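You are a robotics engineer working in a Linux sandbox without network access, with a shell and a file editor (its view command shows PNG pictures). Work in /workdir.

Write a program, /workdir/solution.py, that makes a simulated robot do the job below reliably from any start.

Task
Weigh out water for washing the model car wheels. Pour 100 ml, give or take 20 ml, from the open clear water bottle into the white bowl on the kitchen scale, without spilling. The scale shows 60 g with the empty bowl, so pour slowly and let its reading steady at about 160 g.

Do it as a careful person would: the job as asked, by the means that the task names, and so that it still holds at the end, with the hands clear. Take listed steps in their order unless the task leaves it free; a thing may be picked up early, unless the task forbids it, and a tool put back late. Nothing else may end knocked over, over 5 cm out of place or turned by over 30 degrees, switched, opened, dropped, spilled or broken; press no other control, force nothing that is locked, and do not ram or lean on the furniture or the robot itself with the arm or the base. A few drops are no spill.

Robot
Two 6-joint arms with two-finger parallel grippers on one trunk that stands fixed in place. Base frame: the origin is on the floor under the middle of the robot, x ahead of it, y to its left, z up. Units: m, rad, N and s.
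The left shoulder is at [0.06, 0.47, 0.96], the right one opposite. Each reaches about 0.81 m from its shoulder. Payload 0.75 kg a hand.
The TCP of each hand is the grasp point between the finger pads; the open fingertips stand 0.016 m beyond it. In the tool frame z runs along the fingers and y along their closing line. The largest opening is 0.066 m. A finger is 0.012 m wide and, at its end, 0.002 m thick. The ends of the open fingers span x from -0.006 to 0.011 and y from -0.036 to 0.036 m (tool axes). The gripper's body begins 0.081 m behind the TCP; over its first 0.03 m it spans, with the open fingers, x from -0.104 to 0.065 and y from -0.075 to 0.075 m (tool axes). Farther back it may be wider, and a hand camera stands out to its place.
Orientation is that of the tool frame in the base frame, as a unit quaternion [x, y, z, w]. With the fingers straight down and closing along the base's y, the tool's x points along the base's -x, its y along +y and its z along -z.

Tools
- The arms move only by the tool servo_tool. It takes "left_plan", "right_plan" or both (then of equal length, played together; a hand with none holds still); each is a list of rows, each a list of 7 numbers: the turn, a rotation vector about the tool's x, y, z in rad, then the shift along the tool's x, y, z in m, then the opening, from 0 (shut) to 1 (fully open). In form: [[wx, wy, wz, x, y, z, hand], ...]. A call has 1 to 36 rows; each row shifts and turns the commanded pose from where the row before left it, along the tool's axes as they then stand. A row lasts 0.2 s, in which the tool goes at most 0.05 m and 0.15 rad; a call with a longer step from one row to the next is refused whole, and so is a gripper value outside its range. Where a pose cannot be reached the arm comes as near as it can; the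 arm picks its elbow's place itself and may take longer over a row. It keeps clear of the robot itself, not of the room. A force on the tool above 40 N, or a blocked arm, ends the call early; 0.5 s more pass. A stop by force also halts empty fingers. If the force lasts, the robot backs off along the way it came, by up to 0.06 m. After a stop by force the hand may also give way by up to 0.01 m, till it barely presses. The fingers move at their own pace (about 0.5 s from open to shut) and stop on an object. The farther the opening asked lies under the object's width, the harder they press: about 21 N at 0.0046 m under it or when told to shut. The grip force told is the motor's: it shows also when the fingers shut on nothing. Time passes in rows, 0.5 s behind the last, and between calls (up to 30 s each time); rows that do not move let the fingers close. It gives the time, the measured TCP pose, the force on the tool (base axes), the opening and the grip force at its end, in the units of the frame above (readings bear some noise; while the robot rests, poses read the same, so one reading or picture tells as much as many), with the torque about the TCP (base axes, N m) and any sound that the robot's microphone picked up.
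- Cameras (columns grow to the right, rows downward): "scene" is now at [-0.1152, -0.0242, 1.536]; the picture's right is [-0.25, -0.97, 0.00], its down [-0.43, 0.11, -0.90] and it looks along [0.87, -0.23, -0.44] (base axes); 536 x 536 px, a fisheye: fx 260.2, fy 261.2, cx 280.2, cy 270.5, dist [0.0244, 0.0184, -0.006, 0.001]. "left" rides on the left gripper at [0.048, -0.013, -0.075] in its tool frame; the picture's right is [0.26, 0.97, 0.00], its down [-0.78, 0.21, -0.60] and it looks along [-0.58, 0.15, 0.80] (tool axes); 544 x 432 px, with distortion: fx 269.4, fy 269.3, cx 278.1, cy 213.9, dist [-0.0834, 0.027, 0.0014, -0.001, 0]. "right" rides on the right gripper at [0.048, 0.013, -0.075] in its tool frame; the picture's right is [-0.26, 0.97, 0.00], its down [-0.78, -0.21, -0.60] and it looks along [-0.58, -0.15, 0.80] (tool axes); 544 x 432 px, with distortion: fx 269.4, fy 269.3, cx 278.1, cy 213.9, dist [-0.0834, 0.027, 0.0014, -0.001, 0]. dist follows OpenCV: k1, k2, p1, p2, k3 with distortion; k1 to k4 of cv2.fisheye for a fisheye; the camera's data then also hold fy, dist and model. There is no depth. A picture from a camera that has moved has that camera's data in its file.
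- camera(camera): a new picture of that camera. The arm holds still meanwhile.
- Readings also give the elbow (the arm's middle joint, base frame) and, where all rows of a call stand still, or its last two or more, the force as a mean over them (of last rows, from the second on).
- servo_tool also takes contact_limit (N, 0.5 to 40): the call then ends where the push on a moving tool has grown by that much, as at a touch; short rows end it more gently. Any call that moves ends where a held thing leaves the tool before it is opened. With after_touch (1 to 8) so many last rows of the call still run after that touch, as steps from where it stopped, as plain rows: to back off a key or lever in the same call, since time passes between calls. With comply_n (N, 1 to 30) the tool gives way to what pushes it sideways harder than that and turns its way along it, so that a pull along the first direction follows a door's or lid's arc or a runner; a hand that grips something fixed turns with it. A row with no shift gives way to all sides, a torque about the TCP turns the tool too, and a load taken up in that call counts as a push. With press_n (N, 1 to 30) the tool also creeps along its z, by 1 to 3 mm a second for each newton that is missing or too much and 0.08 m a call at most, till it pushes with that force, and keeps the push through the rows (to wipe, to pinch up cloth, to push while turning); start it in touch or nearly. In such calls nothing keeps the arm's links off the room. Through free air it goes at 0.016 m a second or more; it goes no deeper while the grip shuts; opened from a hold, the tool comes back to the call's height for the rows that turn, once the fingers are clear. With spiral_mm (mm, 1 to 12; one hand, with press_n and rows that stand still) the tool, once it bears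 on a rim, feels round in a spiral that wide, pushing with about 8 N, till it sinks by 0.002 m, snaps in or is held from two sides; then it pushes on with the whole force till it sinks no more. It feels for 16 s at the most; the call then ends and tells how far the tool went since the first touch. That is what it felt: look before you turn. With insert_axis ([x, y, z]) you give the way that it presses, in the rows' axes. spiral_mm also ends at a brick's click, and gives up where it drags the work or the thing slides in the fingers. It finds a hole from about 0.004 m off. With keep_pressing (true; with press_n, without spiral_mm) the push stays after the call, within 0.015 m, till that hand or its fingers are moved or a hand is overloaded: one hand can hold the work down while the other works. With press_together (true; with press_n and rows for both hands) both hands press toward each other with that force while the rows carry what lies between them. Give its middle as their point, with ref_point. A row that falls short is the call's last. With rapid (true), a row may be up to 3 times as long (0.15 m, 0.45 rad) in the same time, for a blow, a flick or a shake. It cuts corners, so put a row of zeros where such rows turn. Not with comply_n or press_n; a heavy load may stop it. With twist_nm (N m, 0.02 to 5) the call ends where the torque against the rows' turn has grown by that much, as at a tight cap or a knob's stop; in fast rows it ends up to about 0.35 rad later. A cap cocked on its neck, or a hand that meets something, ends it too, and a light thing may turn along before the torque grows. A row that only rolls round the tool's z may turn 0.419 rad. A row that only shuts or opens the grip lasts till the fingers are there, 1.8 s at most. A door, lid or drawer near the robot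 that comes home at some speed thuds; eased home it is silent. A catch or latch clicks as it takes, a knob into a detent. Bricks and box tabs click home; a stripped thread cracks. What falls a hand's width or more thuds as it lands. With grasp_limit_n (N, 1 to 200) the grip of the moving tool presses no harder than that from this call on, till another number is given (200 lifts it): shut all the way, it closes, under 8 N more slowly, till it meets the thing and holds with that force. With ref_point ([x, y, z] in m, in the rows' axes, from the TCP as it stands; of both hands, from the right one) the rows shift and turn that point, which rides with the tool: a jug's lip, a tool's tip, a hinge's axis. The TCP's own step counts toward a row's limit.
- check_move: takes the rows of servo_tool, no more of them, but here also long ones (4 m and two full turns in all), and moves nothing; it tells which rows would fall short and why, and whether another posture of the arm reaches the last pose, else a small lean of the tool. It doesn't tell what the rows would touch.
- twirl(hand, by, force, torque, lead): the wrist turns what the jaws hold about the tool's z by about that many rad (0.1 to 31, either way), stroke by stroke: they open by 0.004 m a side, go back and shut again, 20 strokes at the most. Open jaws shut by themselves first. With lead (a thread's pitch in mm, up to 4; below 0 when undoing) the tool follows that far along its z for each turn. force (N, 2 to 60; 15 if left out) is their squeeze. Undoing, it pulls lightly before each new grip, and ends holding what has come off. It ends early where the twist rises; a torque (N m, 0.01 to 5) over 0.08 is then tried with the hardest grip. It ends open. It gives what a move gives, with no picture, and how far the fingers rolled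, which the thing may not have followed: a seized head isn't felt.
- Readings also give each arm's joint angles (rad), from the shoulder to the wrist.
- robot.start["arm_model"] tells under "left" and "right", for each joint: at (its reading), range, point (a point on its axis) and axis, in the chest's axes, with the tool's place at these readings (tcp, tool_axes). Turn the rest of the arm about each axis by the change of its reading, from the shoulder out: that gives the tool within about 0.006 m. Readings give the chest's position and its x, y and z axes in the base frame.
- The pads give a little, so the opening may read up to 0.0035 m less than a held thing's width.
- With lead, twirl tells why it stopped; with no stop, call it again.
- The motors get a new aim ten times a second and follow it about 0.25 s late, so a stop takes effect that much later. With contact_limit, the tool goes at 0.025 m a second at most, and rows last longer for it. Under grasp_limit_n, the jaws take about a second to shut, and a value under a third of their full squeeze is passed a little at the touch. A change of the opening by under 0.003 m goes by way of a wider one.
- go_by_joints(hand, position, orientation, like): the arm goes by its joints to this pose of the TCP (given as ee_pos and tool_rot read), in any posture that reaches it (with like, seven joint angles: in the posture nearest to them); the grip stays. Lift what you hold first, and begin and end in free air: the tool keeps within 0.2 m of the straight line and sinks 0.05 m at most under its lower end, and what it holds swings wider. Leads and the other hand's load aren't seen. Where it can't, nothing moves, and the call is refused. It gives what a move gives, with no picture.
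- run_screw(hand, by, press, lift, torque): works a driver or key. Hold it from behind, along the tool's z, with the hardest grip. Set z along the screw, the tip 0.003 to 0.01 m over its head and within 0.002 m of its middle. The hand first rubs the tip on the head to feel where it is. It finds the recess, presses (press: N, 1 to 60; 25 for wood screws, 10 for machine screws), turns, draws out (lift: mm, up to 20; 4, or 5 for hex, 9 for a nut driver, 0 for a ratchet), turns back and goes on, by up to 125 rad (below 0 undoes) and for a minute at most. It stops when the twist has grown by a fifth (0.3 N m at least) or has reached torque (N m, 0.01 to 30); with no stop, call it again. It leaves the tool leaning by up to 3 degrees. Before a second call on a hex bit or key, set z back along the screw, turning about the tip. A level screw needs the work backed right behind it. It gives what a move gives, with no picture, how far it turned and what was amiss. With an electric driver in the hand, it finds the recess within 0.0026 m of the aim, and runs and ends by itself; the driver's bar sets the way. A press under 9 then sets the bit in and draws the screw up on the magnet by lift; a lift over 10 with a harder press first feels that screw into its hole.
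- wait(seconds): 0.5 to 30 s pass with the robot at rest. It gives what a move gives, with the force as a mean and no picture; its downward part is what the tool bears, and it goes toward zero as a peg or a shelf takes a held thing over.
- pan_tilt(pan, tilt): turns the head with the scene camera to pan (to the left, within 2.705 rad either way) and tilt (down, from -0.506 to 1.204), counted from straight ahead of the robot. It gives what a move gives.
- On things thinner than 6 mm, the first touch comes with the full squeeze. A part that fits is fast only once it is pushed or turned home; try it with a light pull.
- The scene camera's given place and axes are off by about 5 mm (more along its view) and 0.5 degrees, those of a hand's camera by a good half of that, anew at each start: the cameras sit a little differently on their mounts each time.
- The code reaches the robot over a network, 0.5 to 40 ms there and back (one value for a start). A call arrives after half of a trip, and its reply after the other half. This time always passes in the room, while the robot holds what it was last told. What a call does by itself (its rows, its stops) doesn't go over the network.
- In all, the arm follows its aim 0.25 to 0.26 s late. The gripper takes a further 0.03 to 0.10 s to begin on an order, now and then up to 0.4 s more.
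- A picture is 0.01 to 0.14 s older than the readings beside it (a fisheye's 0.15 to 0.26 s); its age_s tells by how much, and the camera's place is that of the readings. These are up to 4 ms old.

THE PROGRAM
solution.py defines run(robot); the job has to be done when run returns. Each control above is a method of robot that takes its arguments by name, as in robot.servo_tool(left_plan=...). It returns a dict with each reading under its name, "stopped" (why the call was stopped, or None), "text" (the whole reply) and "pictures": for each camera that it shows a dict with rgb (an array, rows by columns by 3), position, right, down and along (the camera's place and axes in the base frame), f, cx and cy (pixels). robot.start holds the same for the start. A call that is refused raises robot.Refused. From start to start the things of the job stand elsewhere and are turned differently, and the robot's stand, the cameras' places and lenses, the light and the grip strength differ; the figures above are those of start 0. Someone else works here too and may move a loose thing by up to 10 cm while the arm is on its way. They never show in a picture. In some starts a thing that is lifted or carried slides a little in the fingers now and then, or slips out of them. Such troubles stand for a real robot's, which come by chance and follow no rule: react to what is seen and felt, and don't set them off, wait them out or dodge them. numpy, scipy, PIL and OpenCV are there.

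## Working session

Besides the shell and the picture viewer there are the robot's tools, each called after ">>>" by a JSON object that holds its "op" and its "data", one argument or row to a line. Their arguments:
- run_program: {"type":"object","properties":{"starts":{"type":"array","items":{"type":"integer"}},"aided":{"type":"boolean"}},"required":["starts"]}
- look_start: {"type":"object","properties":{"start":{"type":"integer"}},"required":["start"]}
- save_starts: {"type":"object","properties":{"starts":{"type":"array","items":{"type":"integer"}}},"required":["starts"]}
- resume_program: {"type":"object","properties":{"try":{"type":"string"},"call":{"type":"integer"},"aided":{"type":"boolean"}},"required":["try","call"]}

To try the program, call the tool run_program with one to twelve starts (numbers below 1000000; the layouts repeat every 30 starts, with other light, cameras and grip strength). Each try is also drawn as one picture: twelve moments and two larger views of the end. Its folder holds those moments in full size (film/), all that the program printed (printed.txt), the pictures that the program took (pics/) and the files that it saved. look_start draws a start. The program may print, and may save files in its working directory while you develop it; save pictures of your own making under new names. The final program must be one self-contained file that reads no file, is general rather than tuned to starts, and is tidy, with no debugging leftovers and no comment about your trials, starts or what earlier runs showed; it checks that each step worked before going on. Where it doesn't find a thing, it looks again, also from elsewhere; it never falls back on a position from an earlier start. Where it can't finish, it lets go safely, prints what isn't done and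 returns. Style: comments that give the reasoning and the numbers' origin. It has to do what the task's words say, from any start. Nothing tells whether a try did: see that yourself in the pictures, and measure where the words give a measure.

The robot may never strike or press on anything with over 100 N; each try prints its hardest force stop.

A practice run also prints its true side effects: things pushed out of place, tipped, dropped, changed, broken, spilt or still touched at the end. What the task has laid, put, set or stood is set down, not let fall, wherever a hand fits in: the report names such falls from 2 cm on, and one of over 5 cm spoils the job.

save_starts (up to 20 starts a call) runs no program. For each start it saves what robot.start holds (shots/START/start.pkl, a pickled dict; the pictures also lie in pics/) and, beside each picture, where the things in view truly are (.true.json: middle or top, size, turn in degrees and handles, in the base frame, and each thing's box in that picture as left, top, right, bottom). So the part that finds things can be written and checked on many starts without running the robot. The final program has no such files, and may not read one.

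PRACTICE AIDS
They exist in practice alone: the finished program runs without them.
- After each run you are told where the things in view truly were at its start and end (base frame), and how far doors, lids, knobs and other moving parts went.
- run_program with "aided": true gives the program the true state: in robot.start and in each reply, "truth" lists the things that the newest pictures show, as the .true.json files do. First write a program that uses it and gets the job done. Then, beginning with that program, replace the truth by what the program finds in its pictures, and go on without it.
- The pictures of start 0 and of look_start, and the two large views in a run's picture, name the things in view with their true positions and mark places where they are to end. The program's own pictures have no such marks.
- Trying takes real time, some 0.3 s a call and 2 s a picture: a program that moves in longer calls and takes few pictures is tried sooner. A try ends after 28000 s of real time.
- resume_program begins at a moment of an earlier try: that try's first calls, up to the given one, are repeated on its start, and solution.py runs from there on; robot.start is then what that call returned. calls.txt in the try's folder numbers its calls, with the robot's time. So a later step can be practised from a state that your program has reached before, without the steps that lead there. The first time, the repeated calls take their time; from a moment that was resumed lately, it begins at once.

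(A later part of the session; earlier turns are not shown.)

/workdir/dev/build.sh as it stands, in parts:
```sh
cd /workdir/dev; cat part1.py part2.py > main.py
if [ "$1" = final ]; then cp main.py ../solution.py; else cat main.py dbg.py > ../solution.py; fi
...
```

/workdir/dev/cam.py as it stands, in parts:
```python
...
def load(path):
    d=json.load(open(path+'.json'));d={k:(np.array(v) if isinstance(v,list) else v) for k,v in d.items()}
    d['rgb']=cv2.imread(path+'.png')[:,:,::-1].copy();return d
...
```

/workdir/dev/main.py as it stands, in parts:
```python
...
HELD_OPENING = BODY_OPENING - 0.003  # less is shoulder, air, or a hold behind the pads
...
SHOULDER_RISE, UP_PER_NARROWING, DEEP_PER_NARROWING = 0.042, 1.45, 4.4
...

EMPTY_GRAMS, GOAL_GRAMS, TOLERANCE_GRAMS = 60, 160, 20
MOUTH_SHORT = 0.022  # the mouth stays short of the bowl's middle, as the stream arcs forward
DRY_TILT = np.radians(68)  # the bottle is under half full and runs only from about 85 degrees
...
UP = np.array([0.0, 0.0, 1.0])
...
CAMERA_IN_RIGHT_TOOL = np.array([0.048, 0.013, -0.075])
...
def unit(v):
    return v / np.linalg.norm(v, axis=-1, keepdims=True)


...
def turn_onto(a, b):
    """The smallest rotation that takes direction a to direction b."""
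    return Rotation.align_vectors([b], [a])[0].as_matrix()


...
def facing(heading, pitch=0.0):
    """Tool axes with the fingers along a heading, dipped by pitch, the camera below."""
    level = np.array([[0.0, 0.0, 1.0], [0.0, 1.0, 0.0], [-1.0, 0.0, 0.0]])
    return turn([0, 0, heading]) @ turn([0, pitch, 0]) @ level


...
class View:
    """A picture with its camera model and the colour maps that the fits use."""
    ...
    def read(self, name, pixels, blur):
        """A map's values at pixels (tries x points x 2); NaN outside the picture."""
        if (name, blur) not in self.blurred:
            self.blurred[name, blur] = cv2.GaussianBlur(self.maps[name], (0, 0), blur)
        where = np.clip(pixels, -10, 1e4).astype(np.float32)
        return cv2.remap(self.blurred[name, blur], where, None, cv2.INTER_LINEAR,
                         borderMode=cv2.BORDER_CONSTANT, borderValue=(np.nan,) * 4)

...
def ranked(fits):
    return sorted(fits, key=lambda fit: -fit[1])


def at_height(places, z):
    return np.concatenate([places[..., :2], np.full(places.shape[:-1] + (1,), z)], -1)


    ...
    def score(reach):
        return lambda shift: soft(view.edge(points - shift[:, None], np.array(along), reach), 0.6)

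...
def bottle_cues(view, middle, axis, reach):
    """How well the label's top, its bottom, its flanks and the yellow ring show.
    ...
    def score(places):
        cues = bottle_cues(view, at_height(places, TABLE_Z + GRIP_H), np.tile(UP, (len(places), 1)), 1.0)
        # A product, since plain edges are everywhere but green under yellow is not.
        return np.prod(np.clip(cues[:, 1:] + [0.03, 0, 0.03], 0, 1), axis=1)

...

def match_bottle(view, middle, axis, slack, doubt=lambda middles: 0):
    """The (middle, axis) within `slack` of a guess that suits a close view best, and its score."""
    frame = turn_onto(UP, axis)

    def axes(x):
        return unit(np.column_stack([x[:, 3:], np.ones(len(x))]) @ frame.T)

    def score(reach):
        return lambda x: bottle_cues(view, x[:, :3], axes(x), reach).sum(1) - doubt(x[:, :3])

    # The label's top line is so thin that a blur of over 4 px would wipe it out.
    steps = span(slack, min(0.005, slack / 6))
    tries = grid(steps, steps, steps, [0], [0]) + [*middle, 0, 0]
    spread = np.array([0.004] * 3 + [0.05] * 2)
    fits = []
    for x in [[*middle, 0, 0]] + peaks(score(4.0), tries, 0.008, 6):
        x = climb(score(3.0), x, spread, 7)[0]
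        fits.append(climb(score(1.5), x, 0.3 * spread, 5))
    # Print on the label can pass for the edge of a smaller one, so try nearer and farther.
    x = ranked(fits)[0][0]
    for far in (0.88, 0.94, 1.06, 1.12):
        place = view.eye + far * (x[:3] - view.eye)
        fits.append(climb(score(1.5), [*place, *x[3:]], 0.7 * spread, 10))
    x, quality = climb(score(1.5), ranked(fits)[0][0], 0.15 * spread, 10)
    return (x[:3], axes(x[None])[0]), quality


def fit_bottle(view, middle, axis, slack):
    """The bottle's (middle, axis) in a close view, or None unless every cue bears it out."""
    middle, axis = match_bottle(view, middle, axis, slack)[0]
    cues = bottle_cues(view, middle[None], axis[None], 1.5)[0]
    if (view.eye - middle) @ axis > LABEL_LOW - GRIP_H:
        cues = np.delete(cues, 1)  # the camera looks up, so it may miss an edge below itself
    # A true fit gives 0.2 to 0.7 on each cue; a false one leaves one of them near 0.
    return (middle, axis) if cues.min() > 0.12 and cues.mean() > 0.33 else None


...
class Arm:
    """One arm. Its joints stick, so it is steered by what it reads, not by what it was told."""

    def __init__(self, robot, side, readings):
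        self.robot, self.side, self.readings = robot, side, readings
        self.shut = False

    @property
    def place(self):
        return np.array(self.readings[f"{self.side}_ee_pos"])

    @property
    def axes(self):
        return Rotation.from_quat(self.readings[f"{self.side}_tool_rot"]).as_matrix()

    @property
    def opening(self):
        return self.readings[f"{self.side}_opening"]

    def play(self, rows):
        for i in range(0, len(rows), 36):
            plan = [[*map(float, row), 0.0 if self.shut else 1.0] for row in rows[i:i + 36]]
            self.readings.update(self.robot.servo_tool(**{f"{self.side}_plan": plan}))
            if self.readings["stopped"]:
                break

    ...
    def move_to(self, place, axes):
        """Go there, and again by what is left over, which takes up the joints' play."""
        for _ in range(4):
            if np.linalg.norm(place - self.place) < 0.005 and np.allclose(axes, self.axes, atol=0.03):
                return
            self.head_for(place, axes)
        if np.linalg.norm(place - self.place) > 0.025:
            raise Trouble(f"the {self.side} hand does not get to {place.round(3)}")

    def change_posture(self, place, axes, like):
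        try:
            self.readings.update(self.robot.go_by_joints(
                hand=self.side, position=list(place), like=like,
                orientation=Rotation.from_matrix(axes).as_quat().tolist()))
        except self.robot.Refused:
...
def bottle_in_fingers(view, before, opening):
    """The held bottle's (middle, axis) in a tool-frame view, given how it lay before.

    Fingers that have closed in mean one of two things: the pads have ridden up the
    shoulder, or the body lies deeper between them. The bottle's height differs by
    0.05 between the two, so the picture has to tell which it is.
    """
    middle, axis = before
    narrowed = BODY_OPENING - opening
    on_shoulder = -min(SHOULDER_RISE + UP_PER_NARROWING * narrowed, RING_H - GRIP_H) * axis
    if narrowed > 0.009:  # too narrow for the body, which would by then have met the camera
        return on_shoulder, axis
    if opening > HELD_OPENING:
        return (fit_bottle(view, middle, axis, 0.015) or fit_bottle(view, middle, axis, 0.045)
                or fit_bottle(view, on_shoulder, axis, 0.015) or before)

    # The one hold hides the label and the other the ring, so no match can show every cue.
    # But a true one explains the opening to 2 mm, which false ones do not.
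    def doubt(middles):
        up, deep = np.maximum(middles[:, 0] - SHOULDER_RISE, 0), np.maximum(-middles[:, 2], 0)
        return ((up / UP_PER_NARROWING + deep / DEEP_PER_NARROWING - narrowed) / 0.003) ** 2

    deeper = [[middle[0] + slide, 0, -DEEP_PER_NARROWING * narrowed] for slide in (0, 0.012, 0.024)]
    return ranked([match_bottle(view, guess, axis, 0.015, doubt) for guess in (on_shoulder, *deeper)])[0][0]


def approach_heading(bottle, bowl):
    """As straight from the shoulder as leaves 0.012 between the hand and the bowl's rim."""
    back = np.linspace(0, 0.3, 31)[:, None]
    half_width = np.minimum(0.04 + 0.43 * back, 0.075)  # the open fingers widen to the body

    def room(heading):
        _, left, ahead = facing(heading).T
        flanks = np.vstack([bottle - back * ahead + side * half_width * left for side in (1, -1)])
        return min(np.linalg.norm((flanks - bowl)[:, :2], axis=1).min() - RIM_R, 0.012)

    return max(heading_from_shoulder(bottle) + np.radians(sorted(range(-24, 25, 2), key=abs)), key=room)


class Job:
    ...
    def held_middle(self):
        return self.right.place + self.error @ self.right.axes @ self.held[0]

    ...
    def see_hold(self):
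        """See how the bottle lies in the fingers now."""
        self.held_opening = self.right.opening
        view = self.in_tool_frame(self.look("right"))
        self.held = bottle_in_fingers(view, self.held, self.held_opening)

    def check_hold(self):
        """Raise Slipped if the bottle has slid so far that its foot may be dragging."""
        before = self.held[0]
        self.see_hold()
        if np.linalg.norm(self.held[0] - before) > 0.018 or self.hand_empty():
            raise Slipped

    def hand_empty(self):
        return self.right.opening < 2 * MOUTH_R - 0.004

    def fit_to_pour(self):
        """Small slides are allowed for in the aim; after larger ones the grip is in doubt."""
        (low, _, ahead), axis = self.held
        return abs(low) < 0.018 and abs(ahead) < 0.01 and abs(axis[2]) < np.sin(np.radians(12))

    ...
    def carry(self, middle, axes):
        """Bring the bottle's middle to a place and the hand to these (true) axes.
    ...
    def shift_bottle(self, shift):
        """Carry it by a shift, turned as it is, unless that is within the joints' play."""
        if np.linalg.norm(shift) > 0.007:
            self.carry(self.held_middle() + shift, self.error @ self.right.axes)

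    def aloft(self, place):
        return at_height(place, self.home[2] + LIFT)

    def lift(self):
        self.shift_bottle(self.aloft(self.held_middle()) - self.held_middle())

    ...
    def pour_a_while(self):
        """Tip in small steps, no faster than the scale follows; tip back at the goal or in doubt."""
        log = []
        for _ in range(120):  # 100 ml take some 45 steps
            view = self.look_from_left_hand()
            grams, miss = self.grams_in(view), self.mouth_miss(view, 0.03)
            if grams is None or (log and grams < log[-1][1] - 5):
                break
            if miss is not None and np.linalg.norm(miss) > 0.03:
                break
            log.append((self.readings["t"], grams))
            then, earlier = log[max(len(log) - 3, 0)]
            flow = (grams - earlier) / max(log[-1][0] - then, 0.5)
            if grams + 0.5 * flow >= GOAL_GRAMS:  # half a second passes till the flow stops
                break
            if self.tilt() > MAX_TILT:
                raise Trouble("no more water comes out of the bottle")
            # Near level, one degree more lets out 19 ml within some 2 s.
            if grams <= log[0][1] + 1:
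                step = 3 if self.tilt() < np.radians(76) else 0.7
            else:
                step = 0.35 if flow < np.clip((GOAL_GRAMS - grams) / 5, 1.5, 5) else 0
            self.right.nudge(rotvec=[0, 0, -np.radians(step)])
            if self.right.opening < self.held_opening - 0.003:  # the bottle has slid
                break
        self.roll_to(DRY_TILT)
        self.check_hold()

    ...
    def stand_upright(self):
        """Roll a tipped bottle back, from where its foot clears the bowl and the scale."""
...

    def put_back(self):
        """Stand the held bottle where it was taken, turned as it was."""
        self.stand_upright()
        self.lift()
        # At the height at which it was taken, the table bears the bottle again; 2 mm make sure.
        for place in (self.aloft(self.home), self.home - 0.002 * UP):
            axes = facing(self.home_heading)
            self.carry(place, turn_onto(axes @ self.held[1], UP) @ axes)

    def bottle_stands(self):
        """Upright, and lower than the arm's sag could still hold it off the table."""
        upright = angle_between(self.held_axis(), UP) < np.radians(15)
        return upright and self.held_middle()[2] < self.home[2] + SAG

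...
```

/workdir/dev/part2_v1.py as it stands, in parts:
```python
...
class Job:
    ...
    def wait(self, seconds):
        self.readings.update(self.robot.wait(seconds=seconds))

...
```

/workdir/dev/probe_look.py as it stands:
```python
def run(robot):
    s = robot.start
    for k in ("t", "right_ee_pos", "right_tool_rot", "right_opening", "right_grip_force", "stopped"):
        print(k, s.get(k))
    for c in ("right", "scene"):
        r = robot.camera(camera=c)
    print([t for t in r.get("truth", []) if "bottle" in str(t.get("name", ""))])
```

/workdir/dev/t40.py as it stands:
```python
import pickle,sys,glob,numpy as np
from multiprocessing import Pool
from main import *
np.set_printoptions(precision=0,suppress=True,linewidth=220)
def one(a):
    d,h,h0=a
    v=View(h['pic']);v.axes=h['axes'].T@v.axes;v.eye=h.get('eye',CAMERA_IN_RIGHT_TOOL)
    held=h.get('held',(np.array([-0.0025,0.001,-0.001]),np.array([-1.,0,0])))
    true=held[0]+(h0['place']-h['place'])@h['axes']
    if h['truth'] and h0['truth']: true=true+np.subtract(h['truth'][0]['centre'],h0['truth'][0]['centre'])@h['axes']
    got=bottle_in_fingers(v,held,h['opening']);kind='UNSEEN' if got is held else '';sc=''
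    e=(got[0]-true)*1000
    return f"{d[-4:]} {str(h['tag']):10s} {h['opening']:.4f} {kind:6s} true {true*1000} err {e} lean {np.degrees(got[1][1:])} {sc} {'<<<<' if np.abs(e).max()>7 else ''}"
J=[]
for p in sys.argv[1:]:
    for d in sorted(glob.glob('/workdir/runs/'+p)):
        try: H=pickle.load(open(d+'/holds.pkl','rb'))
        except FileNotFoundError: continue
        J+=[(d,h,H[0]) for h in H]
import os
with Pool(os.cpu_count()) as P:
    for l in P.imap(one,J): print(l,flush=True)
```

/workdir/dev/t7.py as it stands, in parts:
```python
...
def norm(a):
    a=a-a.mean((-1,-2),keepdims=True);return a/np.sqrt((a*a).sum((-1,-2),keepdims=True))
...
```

View /workdir/pics/final_e.png

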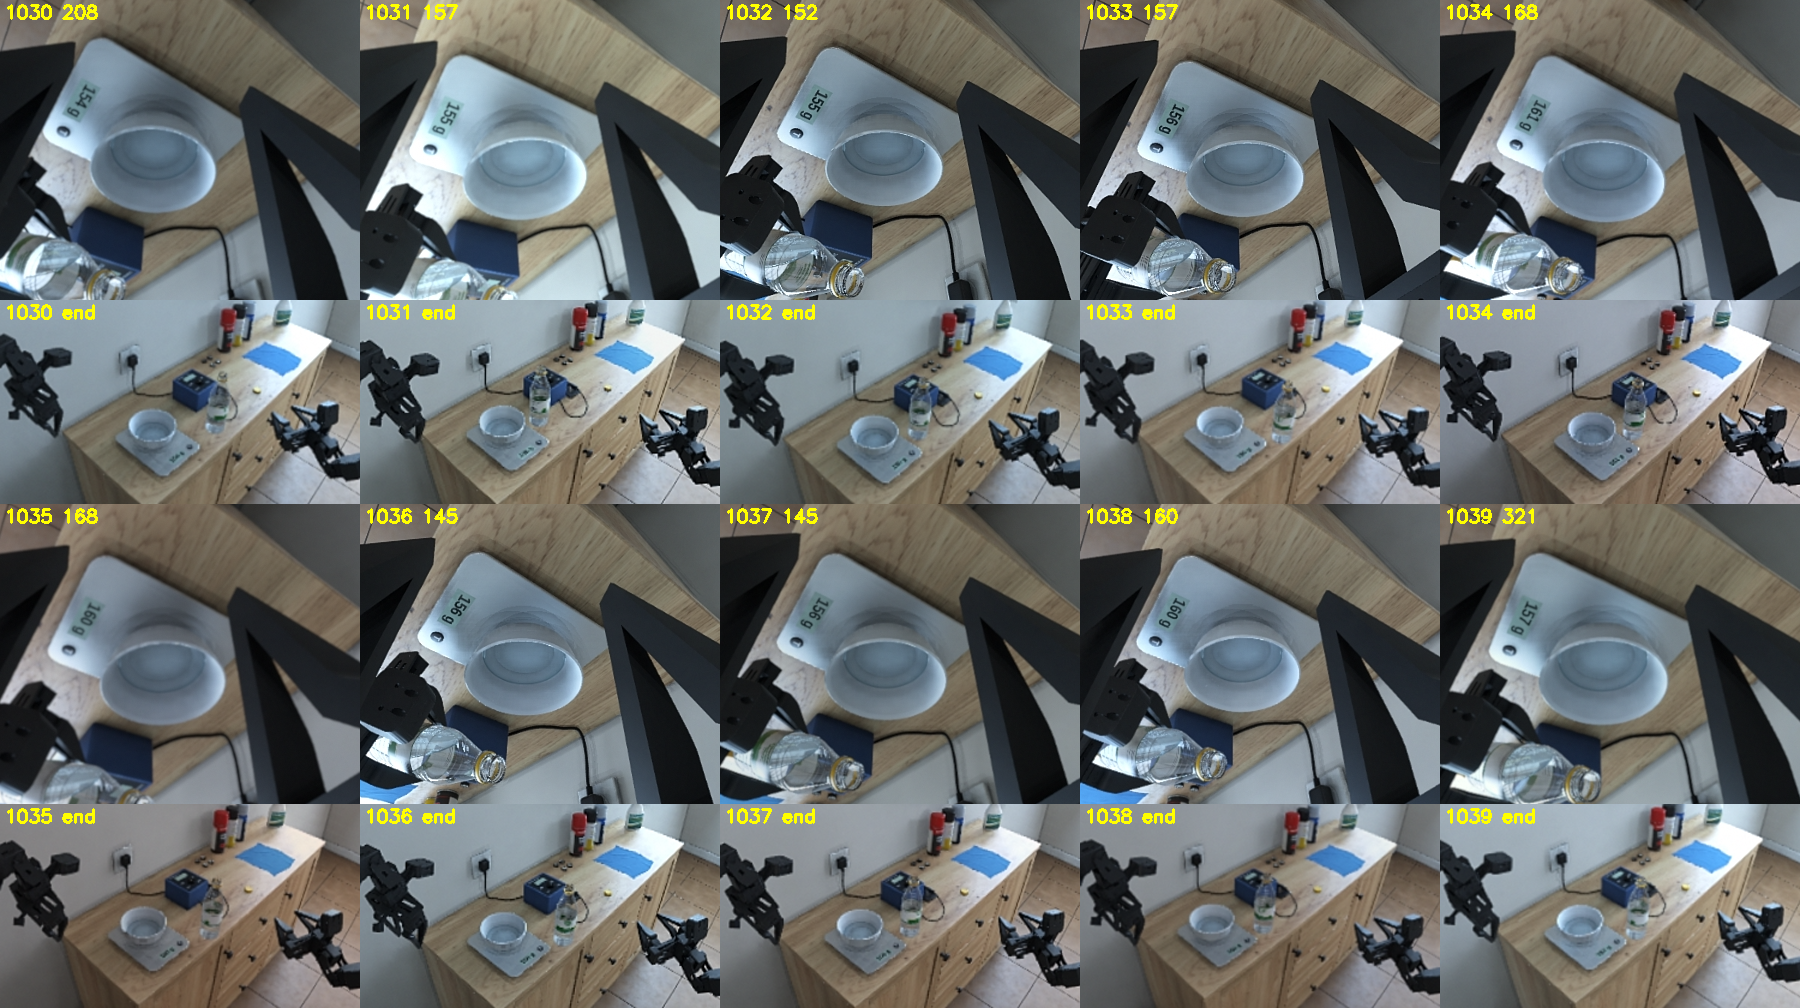

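```bash
cd /workdir/runs/034_start1039; sed -n 136,163p calls.txt | tr '\n' ';'; python3 - <<'E'
import cv2,numpy as np,glob,json
C=[l.split()[3] for l in open('calls.txt')]
P=[f for f in sorted(glob.glob('pics/*.png')) if not f.split('/')[-1].startswith('000')]
idx=[i+1 for i,c in enumerate(C) if c=='camera'];T=[]
for i,f in zip(idx,P):
    if (125<=i<=161) and not f.endswith('left.png'):
        im=cv2.imread(f)
        if 'scene' in f: im=im[150:366,170:442]
        else: print(i,f,json.load(open(f[:-3]+'json')).get('position'))
        im=cv2.resize(im,(476,378));cv2.putText(im,'call %d'%i,(4,18),0,0.6,(0,255,255),2);T.append(im)
T=T[-8:]
while len(T)%4:T.append(T[0]*0)
cv2.imwrite('/workdir/pics/chk1039.png',np.vstack([np.hstack(T[i:i+4]) for i in range(0,len(T),4)]))
E
```

```text
136 152.7 s camera;137 154.4 s servo_tool;138 154.5 s camera;139 156.3 s servo_tool;140 156.3 s camera;141 157.8 s camera;142 159.6 s servo_tool;143 159.6 s camera;144 161.7 s servo_tool;145 161.7 s camera;146 163.4 s servo_tool;147 163.4 s camera;148 166.4 s servo_tool;149 166.4 s camera;150 166.5 s camera;151 167.9 s servo_tool;152 170.9 s servo_tool;153 173.0 s servo_tool;154 174.6 s servo_tool;155 176.9 s servo_tool;156 177.7 s servo_tool;157 178.7 s pan_tilt;158 181.1 s servo_tool;159 181.8 s servo_tool;160 181.8 s camera;161 184.7 s servo_tool;162 185.4 s servo_tool;163 185.5 s camera;134 pics/150_right.png [0.5259, -0.1379, 0.8521]
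136 pics/152_right.png [0.5266, -0.138, 0.8735]
138 pics/154_right.png [0.5279, -0.1371, 0.8882]
140 pics/156_right.png [0.5333, -0.1224, 0.906]
141 pics/157_right.png [0.5336, -0.1221, 0.9064]
143 pics/160_right.png [0.5185, -0.1309, 0.8993]
145 pics/162_right.png [0.5048, -0.1458, 0.9242]
147 pics/164_right.png [0.4918, -0.1548, 0.9409]
149 pics/167_right.png [0.4919, -0.1561, 0.9413]
150 pics/168_right.png [0.4919, -0.1561, 0.9413]
```

View /workdir/pics/chk1039.png

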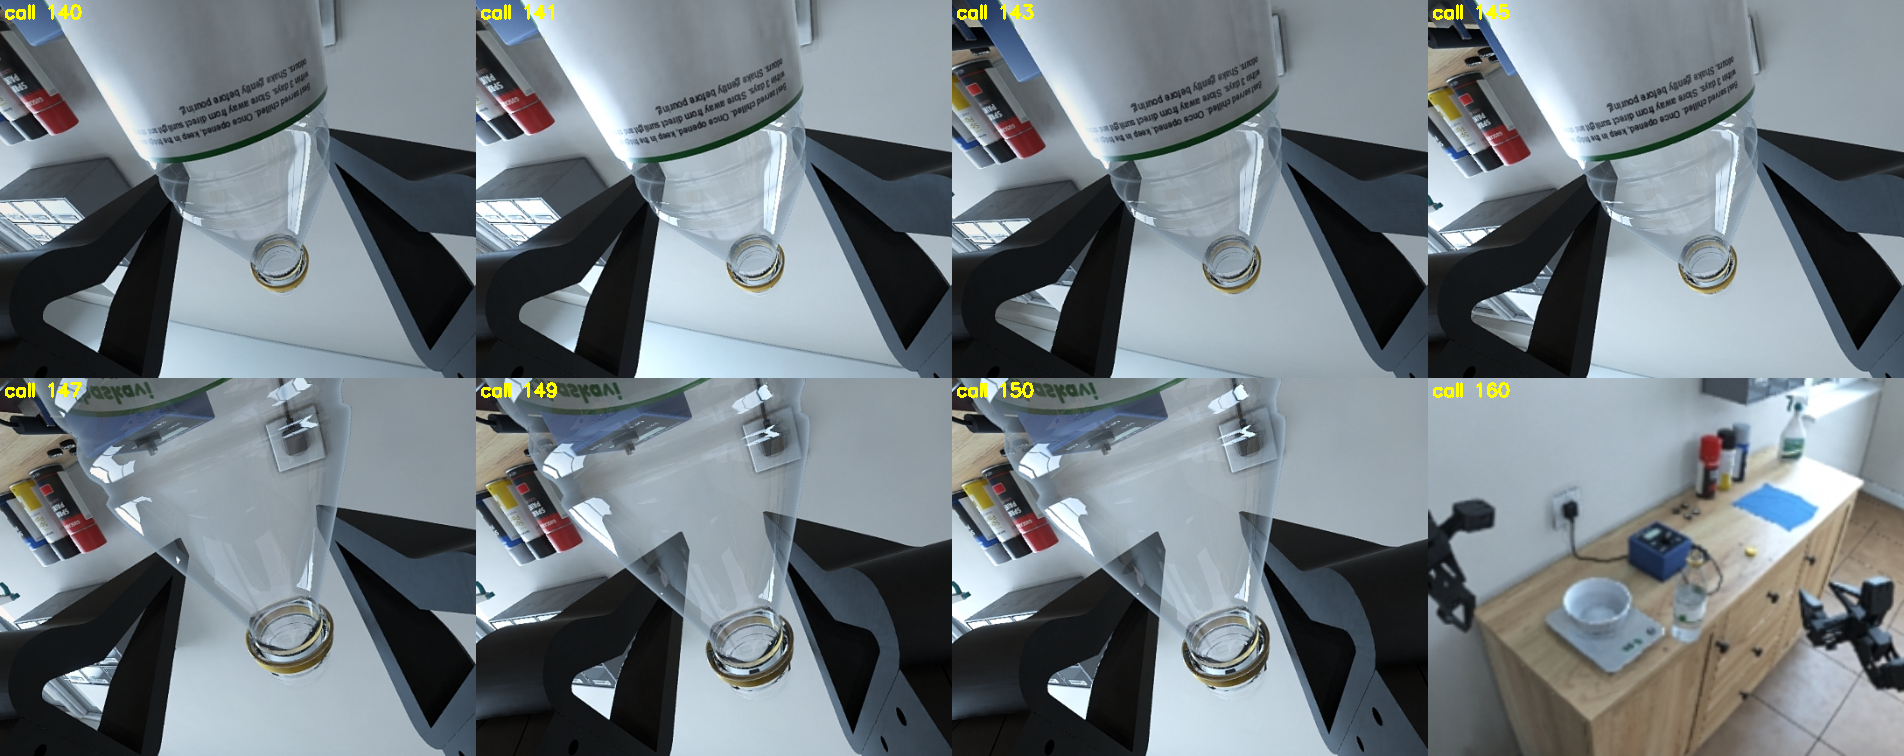

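```bash
cd /workdir/dev; cp ../solution.py final_750e47.py; md5sum final_750e47.py; cp probe_look.py ../solution.py
```

```text
750e4704d741d45543180e2263602535  final_750e47.py
```

>>> {"op": "resume_program", "data": {
  "try": "034_start1039",
  "call": 137,
  "aided": true
}}

```text
start 1039: the program ran to its end; ended at 155 s after 2 calls; force stops 0; side effects: none; picture: runs/035_start1039/film.png
truly, at the start (base frame, m): water bottle middle [0.605, -0.134, 0.906], turned 65.0 degrees; wash bowl middle [0.584, 0.047, 0.849], turned -135.0 degrees; kitchen scale tare button middle [0.549, -0.066, 0.819], slid to -0.0 (shut 0.0, open 0.002); kitchen scale middle [0.571, 0.034, 0.809], turned -45.0 degrees
truly, at the end (base frame, m): water bottle middle [0.608, -0.126, 0.907], turned 59.0 degrees; wash bowl middle [0.584, 0.047, 0.849], turned -135.0 degrees; kitchen scale tare button middle [0.549, -0.066, 0.819], slid to -0.0 (shut 0.0, open 0.002); soldering station heat dial middle [0.791, -0.115, 0.887], turned to 0.0 degrees (shut 0.0, open 270.0); soldering iron cord middle [0.735, -0.21, 0.808]; kitchen scale middle [0.571, 0.034, 0.809], turned -45.0 degrees; soldering station middle [0.826, -0.122, 0.84], turned -45.0 degrees; soldering iron middle [0.868, -0.158, 0.834], turned -45.0 degrees; soldering station cord middle [0.828, 0.069, 0.827]; soldering station plug middle [0.846, 0.125, 0.94], turned -45.0 degrees; white-spoked wheel middle [1.027, -0.203, 0.804], turned -73.0 degrees
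truly, parts that move: kitchen scale tare button slides from 0 (shut) to 2 (open) mm: -0 at the start, -0 to -0 on the way, -0 at the end; soldering station heat dial turns from 0 (shut) to 270 (open) degrees: 0 at the start, 0 to 0 on the way, 0 at the end
t 154.4
right_ee_pos [0.5961, -0.1059, 0.9358]
right_tool_rot [-0.208, 0.673, 0.216, 0.676]
right_opening 0.0595
right_grip_force 0.6
stopped None
[{'name': 'water bottle', 'centre': [0.607, -0.127, 0.908], 'size': [0.064, 0.064, 0.213], 'yaw': 61.0, 'tilt': 4, 'foot_top_z': [0.799, 1.017]}]
```

>>> {"op": "resume_program", "data": {
  "try": "034_start1039",
  "call": 139,
  "aided": true
}}

```text
start 1039: the program ran to its end; ended at 156 s after 2 calls; force stops 0; side effects: none; picture: runs/036_start1039/film.png
truly, at the start (base frame, m): water bottle middle [0.605, -0.134, 0.906], turned 65.0 degrees; wash bowl middle [0.584, 0.047, 0.849], turned -135.0 degrees; kitchen scale tare button middle [0.549, -0.066, 0.819], slid to -0.0 (shut 0.0, open 0.002); kitchen scale middle [0.571, 0.034, 0.809], turned -45.0 degrees
truly, at the end (base frame, m): water bottle middle [0.616, -0.112, 0.922], turned 57.0 degrees; wash bowl middle [0.584, 0.047, 0.849], turned -135.0 degrees; kitchen scale tare button middle [0.549, -0.066, 0.819], slid to -0.0 (shut 0.0, open 0.002); soldering station heat dial middle [0.791, -0.115, 0.887], turned to 0.0 degrees (shut 0.0, open 270.0); kitchen scale middle [0.571, 0.034, 0.809], turned -45.0 degrees; soldering iron cord middle [0.735, -0.21, 0.808]; soldering station middle [0.826, -0.122, 0.84], turned -45.0 degrees; soldering iron middle [0.868, -0.158, 0.834], turned -45.0 degrees; soldering station cord middle [0.828, 0.069, 0.827]; soldering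 station plug middle [0.846, 0.125, 0.94], turned -45.0 degrees
truly, parts that move: kitchen scale tare button slides from 0 (shut) to 2 (open) mm: -0 at the start, -0 to -0 on the way, -0 at the end; soldering station heat dial turns from 0 (shut) to 270 (open) degrees: 0 at the start, 0 to 0 on the way, 0 at the end
t 156.3
right_ee_pos [0.6011, -0.0941, 0.9568]
right_tool_rot [-0.194, 0.665, 0.212, 0.689]
right_opening 0.0586
right_grip_force 32.1
stopped None
[{'name': 'water bottle', 'centre': [0.616, -0.112, 0.922], 'size': [0.064, 0.064, 0.213], 'yaw': 57.0, 'tilt': 2, 'foot_top_z': [0.814, 1.03]}]
```

>>> {"op": "resume_program", "data": {
  "try": "034_start1039",
  "call": 144,
  "aided": true
}}

```text
start 1039: the program ran to its end; ended at 163 s after 2 calls; force stops 0; side effects: none; picture: runs/037_start1039/film.png
truly, at the start (base frame, m): water bottle middle [0.605, -0.134, 0.906], turned 65.0 degrees; wash bowl middle [0.584, 0.047, 0.849], turned -135.0 degrees; kitchen scale tare button middle [0.549, -0.066, 0.819], slid to -0.0 (shut 0.0, open 0.002); kitchen scale middle [0.571, 0.034, 0.809], turned -45.0 degrees
truly, at the end (base frame, m): water bottle middle [0.592, -0.128, 0.909], turned 60.0 degrees; wash bowl middle [0.584, 0.047, 0.849], turned -135.0 degrees; kitchen scale tare button middle [0.549, -0.066, 0.819], slid to -0.0 (shut 0.0, open 0.002); soldering station heat dial middle [0.791, -0.115, 0.887], turned to 0.0 degrees (shut 0.0, open 270.0); soldering iron cord middle [0.735, -0.21, 0.808]; kitchen scale middle [0.571, 0.034, 0.809], turned -45.0 degrees; soldering station middle [0.826, -0.122, 0.84], turned -45.0 degrees; soldering iron middle [0.868, -0.158, 0.834], turned -45.0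 degrees; soldering station cord middle [0.828, 0.069, 0.827]; soldering station plug middle [0.846, 0.125, 0.94], turned -45.0 degrees
truly, parts that move: kitchen scale tare button slides from 0 (shut) to 2 (open) mm: -0 at the start, -0 to -0 on the way, -0 at the end; soldering station heat dial turns from 0 (shut) to 270 (open) degrees: 0 at the start, 0 to 0 on the way, 0 at the end
t 162.7
right_ee_pos [0.5797, -0.1141, 0.9645]
right_tool_rot [-0.202, 0.724, 0.217, 0.623]
right_opening 0.0445
right_grip_force 27.3
stopped None
[{'name': 'water bottle', 'centre': [0.593, -0.128, 0.909], 'size': [0.064, 0.064, 0.213], 'yaw': 60.0, 'tilt': 10, 'foot_top_z': [0.797, 1.021]}]
```

>>> {"op": "resume_program", "data": {
  "try": "034_start1039",
  "call": 146,
  "aided": true
}}

```text
start 1039: the program ran to its end; ended at 165 s after 2 calls; force stops 0; side effects: none; picture: runs/038_start1039/film.png
truly, at the start (base frame, m): water bottle middle [0.605, -0.134, 0.906], turned 65.0 degrees; wash bowl middle [0.584, 0.047, 0.849], turned -135.0 degrees; kitchen scale tare button middle [0.549, -0.066, 0.819], slid to -0.0 (shut 0.0, open 0.002); kitchen scale middle [0.571, 0.034, 0.809], turned -45.0 degrees
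truly, at the end (base frame, m): water bottle middle [0.578, -0.134, 0.909], turned 61.0 degrees; wash bowl middle [0.584, 0.047, 0.849], turned -135.0 degrees; kitchen scale tare button middle [0.549, -0.066, 0.819], slid to -0.0 (shut 0.0, open 0.002); soldering station heat dial middle [0.791, -0.115, 0.887], turned to 0.0 degrees (shut 0.0, open 270.0); kitchen scale middle [0.571, 0.034, 0.809], turned -45.0 degrees; soldering iron cord middle [0.735, -0.21, 0.808]; soldering station middle [0.826, -0.122, 0.84], turned -45.0 degrees; soldering iron middle [0.868, -0.158, 0.834], turned -45.0 degrees; soldering station cord middle [0.828, 0.069, 0.827]; soldering station plug middle [0.846, 0.125, 0.94], turned -45.0 degrees
truly, parts that move: kitchen scale tare button slides from 0 (shut) to 2 (open) mm: -0 at the start, -0 to -0 on the way, -0 at the end; soldering station heat dial turns from 0 (shut) to 270 (open) degrees: 0 at the start, 0 to 0 on the way, 0 at the end
t 165.0
right_ee_pos [0.5684, -0.1217, 0.9656]
right_tool_rot [-0.205, 0.75, 0.215, 0.591]
right_opening 0.0431
right_grip_force 30.5
stopped None
[{'name': 'water bottle', 'centre': [0.578, -0.134, 0.909], 'size': [0.064, 0.064, 0.213], 'yaw': 61.0, 'tilt': 9, 'foot_top_z': [0.798, 1.02]}]
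```

>>> {"op": "resume_program", "data": {
  "try": "034_start1039",
  "call": 148,
  "aided": true
}}

```text
start 1039: the program ran to its end; ended at 168 s after 2 calls; force stops 0; side effects: none; picture: runs/039_start1039/film.png
truly, at the start (base frame, m): water bottle middle [0.605, -0.134, 0.906], turned 65.0 degrees; wash bowl middle [0.584, 0.047, 0.849], turned -135.0 degrees; kitchen scale tare button middle [0.549, -0.066, 0.819], slid to -0.0 (shut 0.0, open 0.002); kitchen scale middle [0.571, 0.034, 0.809], turned -45.0 degrees
truly, at the end (base frame, m): water bottle middle [0.578, -0.135, 0.909], turned 61.0 degrees; wash bowl middle [0.584, 0.047, 0.849], turned -135.0 degrees; kitchen scale tare button middle [0.549, -0.066, 0.819], slid to -0.0 (shut 0.0, open 0.002); soldering station heat dial middle [0.791, -0.115, 0.887], turned to 0.0 degrees (shut 0.0, open 270.0); kitchen scale middle [0.571, 0.034, 0.809], turned -45.0 degrees; soldering iron cord middle [0.735, -0.21, 0.808]; soldering station middle [0.826, -0.122, 0.84], turned -45.0 degrees; soldering iron middle [0.868, -0.158, 0.834], turned -45.0 degrees; soldering station cord middle [0.828, 0.069, 0.827]; soldering station plug middle [0.846, 0.125, 0.94], turned -45.0 degrees
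truly, parts that move: kitchen scale tare button slides from 0 (shut) to 2 (open) mm: -0 at the start, -0 to -0 on the way, -0 at the end; soldering station heat dial turns from 0 (shut) to 270 (open) degrees: 0 at the start, 0 to 0 on the way, 0 at the end
t 167.9
right_ee_pos [0.5685, -0.1228, 0.9656]
right_tool_rot [-0.204, 0.751, 0.217, 0.589]
right_opening 0.043
right_grip_force 30.3
stopped None
[{'name': 'water bottle', 'centre': [0.578, -0.135, 0.909], 'size': [0.064, 0.064, 0.213], 'yaw': 61.0, 'tilt': 9, 'foot_top_z': [0.798, 1.019]}]
```

```bash
cd /workdir/dev; cp final_750e47.py ../solution.py; md5sum ../solution.py; python3 - <<'E'
import json,glob
f=sorted(glob.glob('/workdir/shots/*/pics/*scene.true.json'))[0]
j=json.load(open(f));j=j if isinstance(j,list) else j.get('things',j)
for t in j:
    if 'scale' in str(t) or 'bowl' in str(t): print(t)
E
sed -n '/^def display_points/,/^def read_display/p;/^def find_display/,/^# ---/p' main.py
```

```text
750e4704d741d45543180e2263602535  ../solution.py
{'name': 'wash bowl', 'centre': [0.619, 0.082, 0.849], 'size': [0.14, 0.136, 0.061], 'yaw': -135.0, 'tilt': 0, 'foot_top_z': [0.818, 0.879], 'box': [182, 336, 220, 370]}
{'name': 'kitchen scale tare button', 'centre': [0.585, -0.03, 0.819], 'handles': [[0.585, -0.03, 0.821]], 'moves': 'slides', 'axis': [0.0, 0.0, -1.0], 'now': -0.0, 'shut_open': [0.0, 0.002]}
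{'name': 'kitchen scale', 'centre': [0.607, 0.069, 0.809], 'size': [0.17, 0.22, 0.018], 'yaw': -45.0, 'tilt': 0, 'foot_top_z': [0.8, 0.818], 'box': [177, 347, 243, 391]}
def display_points(x, uv):
    """Points on the display. x: rows of place (2), heading, stretch (2) and shear.

    Stretch and shear take up the error in the hand camera's pose.
    """
    cos, sin = np.cos(x[:, 2, None]), np.sin(x[:, 2, None])
    v = uv[:, 1] * (1 + x[:, 4, None])
    u = uv[:, 0] * (1 + x[:, 3, None]) + v * x[:, 5, None]
    return at_height(np.stack([x[:, 0, None] + cos * u - sin * v,
                               x[:, 1, None] + sin * u + cos * v], -1), DISPLAY_Z)


def read_display(view, x):
def find_display(view, bowl):
    """A pale green rectangle near the bowl in which a weight can be read, or None."""
    t = np.linspace(-0.85, 0.85, 8)
    border = np.array([p for k in (-1, 1) for s in t for p in ((s, k), (k, s))])
    outline, outward = border * DISPLAY_SIZE / 2, np.trunc(border)

    def score(margin):
        def of(x):
            inner, outer = (view.at("pale green", display_points(x, outline + d * outward), 0.8)
                            for d in (-margin, margin))
            return soft(inner - outer, 0.08)
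        return of

    # The text's top points towards the bowl, give or take 20 degrees.
    steps = span(0.16, 0.005)
    tries = grid(steps, steps, span(0.35, 0.175), [0], [0], [0])
    tries = tries[np.hypot(tries[:, 0], tries[:, 1]) > 0.05]
    tries[:, 2] += np.arctan2(tries[:, 1], tries[:, 0]) + np.pi / 2
    tries[:, :2] += bowl[:2]
    spread = np.array([0.003, 0.003, 0.08, 0.06, 0.06, 0.05])
    fits = []
    for x in peaks(score(0.004), tries, 0.03, 10):
        x = climb(score(0.003), x, spread, 6)[0]
        x = climb(score(0.0015), x, 0.4 * spread, 6)[0]
        fits.append((x, read_display(view, x)[1]))
    x, match = ranked(fits)[0]
    return x if match > 0.7 else None


# -------------------------------------------------------------------- motion
```

```bash
cd /workdir/dev; cat > t41.py <<'E'
import json,cv2,numpy as np
from main import *
cam=np.array([[-0.26,0.97,0.0],[-0.78,-0.21,-0.60],[-0.58,-0.15,0.80]]).T
d='/workdir/runs/034_start1039/pics/';j=json.load(open(d+'000_right.json'))
held=(np.zeros(3),np.array([-1.,0,0]));T=[]
for n,op in (('150',.0585),('152',.0585),('154',.0595),('156',.0586),('157',.0586),('160',.0586),('162',.058),('164',.0431)):
    j.update(json.load(open(d+n+'_right.json')));j.setdefault('f',j.get('fx'));im=cv2.imread(d+n+'_right.png');T.append(im)
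    v=View(dict(j,rgb=np.ascontiguousarray(im[...,::-1])));v.axes=Rotation.from_matrix(cam).as_matrix();v.eye=CAMERA_IN_RIGHT_TOOL
    held=bottle_in_fingers(v,held,op)
    print(n,j.get('age_s'),(held[0]*1000).round(),np.degrees(held[1][1:]).round(),(bottle_cues(v,held[0][None],held[1][None],1.5)[0]*100).round())
cv2.imwrite('/workdir/pics/chk1039b.png',np.hstack(T[1:4]))
E
python3 t41.py; python3 - <<'E'
import glob,pickle,numpy as np
G=[]
for f in glob.glob('/workdir/runs/*/log2.pkl'):
    shut=False
    for tag,kw,q in pickle.load(open(f,'rb')):
        if tag=='servo_tool' and 'right_plan' in kw:
            s=kw['right_plan'][-1][6]==0
            if s: G.append((q['right_grip_force'],q['right_opening'],not shut))
            shut=s
G=np.array(G);print(len(G),np.sort(G[:,0])[:25].round(1),np.percentile(G[:,0],[5,50,100]));print('just after shutting',np.sort(G[G[:,2]>0,0])[:8])
E
```

```text
150 0.032 [-5.  2.  2.] [ 0. -1.] [41. 59. 67. 49.]
152 0.043 [-5.  2.  2.] [ 0. -1.] [42. 60. 65. 48.]
154 0.054 [-3.  2.  1.] [ 0. -1.] [49. 60. 72. 49.]
156 0.038 [36.  1.  4.] [ 2. -1.] [73.  0. 37. 56.]
157 0.052 [16. -4. 31.] [  4. -13.] [90.  0. 26. 50.]
160 0.05 [16. -4. 31.] [  4. -14.] [91.  0. 26. 53.]
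162 0.051 [16. -4. 31.] [  4. -14.] [91.  0. 26. 52.]
164 0.048 [63. -5. 16.] [  4. -14.] [ 2.  0.  3. -2.]
3498 [ 0.1 18.1 18.6 18.6 18.6 18.8 18.8 19.  19.1 19.1 19.2 19.2 19.2 19.2
 19.2 19.2 19.3 19.3 19.3 19.3 19.4 19.4 19.4 19.4 19.4] [20.7 31.7 33.8]
just after shutting [19.7 20.3 20.5 20.8 21.1 21.2 21.5 22.3]
```

View /workdir/pics/chk1039b.png

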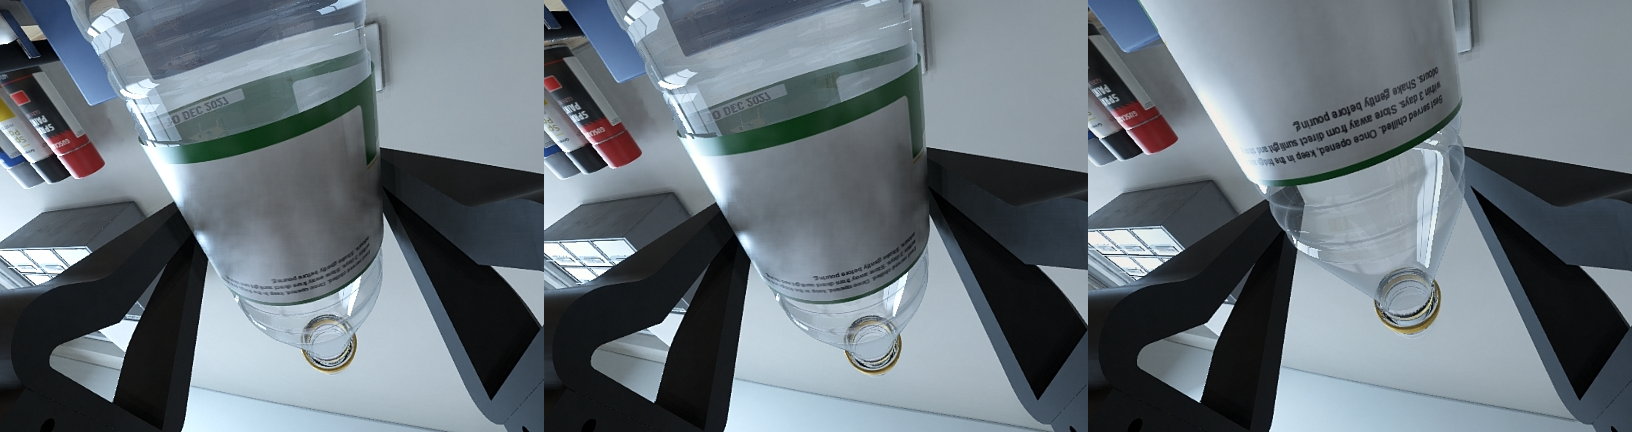

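```bash
cd /workdir/dev; cp part1.py part1_v3.py; cp part2.py part2_v3.py; python3 - <<'E'
def sub(path, old, new):
    s=open(path).read(); assert s.count(old)==1,(path,old,s.count(old)); open(path,'w').write(s.replace(old,new))
sub('part1.py','''def match_bottle(view, middle, axis, slack, doubt=lambda middles: 0):
    """The (middle, axis) within `slack` of a guess that suits a close view best, and its score."""
''','''def match_bottle(view, middle, axis, slack, doubt):
    """The (middle, axis) within `slack` of a guess that suits a close view best, and its score.

    `doubt` tells for rows of middles how much else speaks against them.
    """
''')
sub('part1.py','''def fit_bottle(view, middle, axis, slack):''','''def fit_bottle(view, middle, axis, slack, doubt=lambda middles: 0):''')
sub('part1.py','''match_bottle(view, middle, axis, slack)[0]''','''match_bottle(view, middle, axis, slack, doubt)[0]''')
sub('part1.py','''
EMPTY_GRAMS, GOAL_GRAMS''','''CLEAR_OF_SCALE = 0.15  # from the bowl's middle: the scale's flank 0.09, the body, and 0.03 to spare

EMPTY_GRAMS, GOAL_GRAMS''')
s=open('part2.py').read()
a=s.index('    if opening > HELD_OPENING:\n        return (fit'); b=s.index('def approach_heading(')
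s=s[:a]+'''
    # A label that shows only in part can pass for one that is higher or farther off. But
    # a true hold explains the opening to 1.5 mm, and ends with the fingertips, 0.016 ahead.
    def doubt(middles):
        low, _, ahead = middles.T
        up, deep = np.maximum(low - SHOULDER_RISE, 0), np.maximum(-ahead, 0)
        unexplained = np.abs(up / UP_PER_NARROWING + deep / DEEP_PER_NARROWING - narrowed)
        return (np.maximum(unexplained - 0.0015, 0) / 0.0015) ** 2 + (np.maximum(ahead, 0) / 0.025) ** 2

    if opening > HELD_OPENING:
        return (fit_bottle(view, middle, axis, 0.015, doubt) or fit_bottle(view, middle, axis, 0.045, doubt)
                or fit_bottle(view, on_shoulder, axis, 0.015, doubt) or before)
    # The one hold hides the label and the other the ring, so no match can show every cue.
    deeper = [[middle[0] + slide, 0, -DEEP_PER_NARROWING * narrowed] for slide in (0, 0.012, 0.024)]
    return ranked([match_bottle(view, guess, axis, 0.015, doubt) for guess in (on_shoulder, *deeper)])[0][0]


'''+s[b:]
open('part2.py','w').write(s)
sub('part2.py','''    def play(self, rows):''','''    @property
    def slack(self):
        """Whether the shut fingers have lost their squeeze, which is 18 N at the least."""
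        return self.readings[f"{self.side}_grip_force"] < 8

    def play(self, rows):''')
sub('part2.py','''        """Raise Slipped if the bottle has slid so far that its foot may be dragging."""
        before = self.held[0]
        self.see_hold()
        if np.linalg.norm(self.held[0] - before) > 0.018 or self.hand_empty():
            raise Slipped
''','''        """Raise Slipped if the bottle is loose, or has slid so far that its foot may be dragging."""
        before = self.held[0]
        self.see_hold()
        if self.right.slack or self.hand_empty() or np.linalg.norm(self.held[0] - before) > 0.018:
            raise Slipped
''')
sub('part2.py','''            if self.right.opening < self.held_opening - 0.003:  # the bottle has slid
''','''            if self.right.slack or self.right.opening < self.held_opening - 0.003:  # it is sliding
''')
s=open('part2.py').read().replace('fit_to_pour','hold_is_sound')
a=s.index('    def put_back(self):'); b=s.index('    def bottle_stands(self):')
s=s[:a]+'''    def carry_upright(self, middle, axes):
        """Carry it with the hand turned from these axes by as much as the bottle leans in it."""
        self.carry(middle, turn_onto(axes @ self.held[1], UP) @ axes)

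    def on_table(self, place):
        """At the height at which it was taken, the table bears the bottle again; 2 mm make sure."""
        return at_height(place, self.home[2] - 0.002)

    def put_back(self):
        """Stand the held bottle where it was taken, turned as it was."""
        self.stand_upright()
        self.lift()
        for place in (self.aloft(self.home), self.on_table(self.home)):
            self.carry_upright(place, facing(self.home_heading))

    def set_down(self):
        """Stand it where it is, just off the scale: a poor hold may not last the way back."""
        self.stand_upright()
        away = at_height(self.held_middle() - self.offset - self.bowl, 0)
        self.shift_bottle(max(CLEAR_OF_SCALE - np.linalg.norm(away), 0) * unit(away))
        self.carry_upright(self.on_table(self.held_middle()), self.error @ self.right.axes)

'''+s[b:]
open('part2.py','w').write(s)
sub('part2.py','''        for _ in range(4):
            if self.hand_empty():
                break
            self.see_hold()
            if self.bottle_stands():
                break
            try:
                self.put_back()
            except Slipped:
''','''        for _ in range(4):
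            self.readings.update(self.robot.wait(seconds=0.5))  # measure the hold at rest
            self.see_hold()
            if self.hand_empty() or self.bottle_stands():
                break
            try:
                if self.hold_is_sound():
                    self.put_back()
                else:
                    self.set_down()
            except Slipped:
''')
E
cat part1.py part2.py > main.py; python3 t41.py; OMP_NUM_THREADS=1 timeout 500 python3 t40.py '029_*' '030_*' > t40.log; wc -l t40.log; grep '<<<<\|UNSEEN' t40.log
python3 - <<'E'
import re,numpy as np
L=list(open('/workdir/dev/t40.log'))
g=lambda k,l:[float(x) for x in re.search(k+r' \[(.*?)\]',l).group(1).split()]
e=np.array([g('err',l) for l in L]);n=np.array([g('lean',l) for l in L])
print(np.abs(e).max(0), np.percentile(np.abs(e),95,axis=0), 'lean', np.abs(n).max(0))
E
grep -n "SAG\b\|^LIFT\|CLEAR_OF" main.py | head; grep '(0, 14)\|(0, 18)\|(0, 10)\|(52, 8)' t40.log
```

```text
150 0.032 [-5.  2.  2.] [ 0. -1.] [42. 59. 67. 49.]
152 0.043 [-5.  2.  2.] [ 0. -1.] [43. 60. 65. 48.]
154 0.054 [-3.  2.  1.] [ 0. -1.] [49. 60. 72. 49.]
156 0.038 [36.  1.  3.] [ 2. -1.] [73.  0. 38. 56.]
157 0.052 [36.  1.  4.] [ 2. -1.] [74.  0. 37. 55.]
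160 0.05 [36.  1.  4.] [ 2. -2.] [74.  0. 37. 57.]
162 0.051 [36.  1.  4.] [ 2. -2.] [74.  0. 37. 57.]
164 0.048 [65. -2.  2.] [ 2. -2.] [ 3.  0.  9. -1.]
139 t40.log
[6. 5. 5.] [2.  4.  3.1] lean [2. 4.]
37:SAG = 0.008  # the bottle's weight bends the arm by so much, which the readings do not show
38:LIFT = SAG + 0.027  # the foot is carried just higher than the scale, so that a slip is harmless
39:CLEAR_OF_SCALE = 0.15  # from the bowl's middle: the scale's flank 0.09, the body, and 0.03 to spare
1024:        self.shift_bottle(max(CLEAR_OF_SCALE - np.linalg.norm(away), 0) * unit(away))
1030:        return upright and self.held_middle()[2] < self.home[2] + SAG
1027 (0, 10)    0.0601        true [-12.   1.  12.] err [-1. -0.  0.] lean [ 1. -2.]  
1027 (0, 14)    0.0597        true [-3.  1. 12.] err [-0.  0.  0.] lean [ 0. -2.]  
1027 (0, 18)    0.0589        true [-3.  1. 17.] err [-0.  0. -0.] lean [ 0. -2.]  
1001 (52, 8)    0.0541        true [49.  3.  7.] err [ 2. -3.  1.] lean [ 1. -4.]  
1008 (52, 8)    0.0547        true [50.  1.  6.] err [ 0. -1.  1.] lean [-0. -2.]  
1013 (52, 8)    0.0521        true [52. -4.  8.] err [2. 4. 1.] lean [ 0. -2.]  
1016 (52, 8)    0.0525        true [50.  2. 10.] err [ 3. -1.  0.] lean [ 0. -1.]  
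1023 (52, 8)    0.0528        true [51.  0.  9.] err [1. 0. 1.] lean [ 0. -2.]  
1029 (52, 8)    0.0526        true [50.  1.  8.] err [ 1. -0.  1.] lean [-0. -2.]  
```

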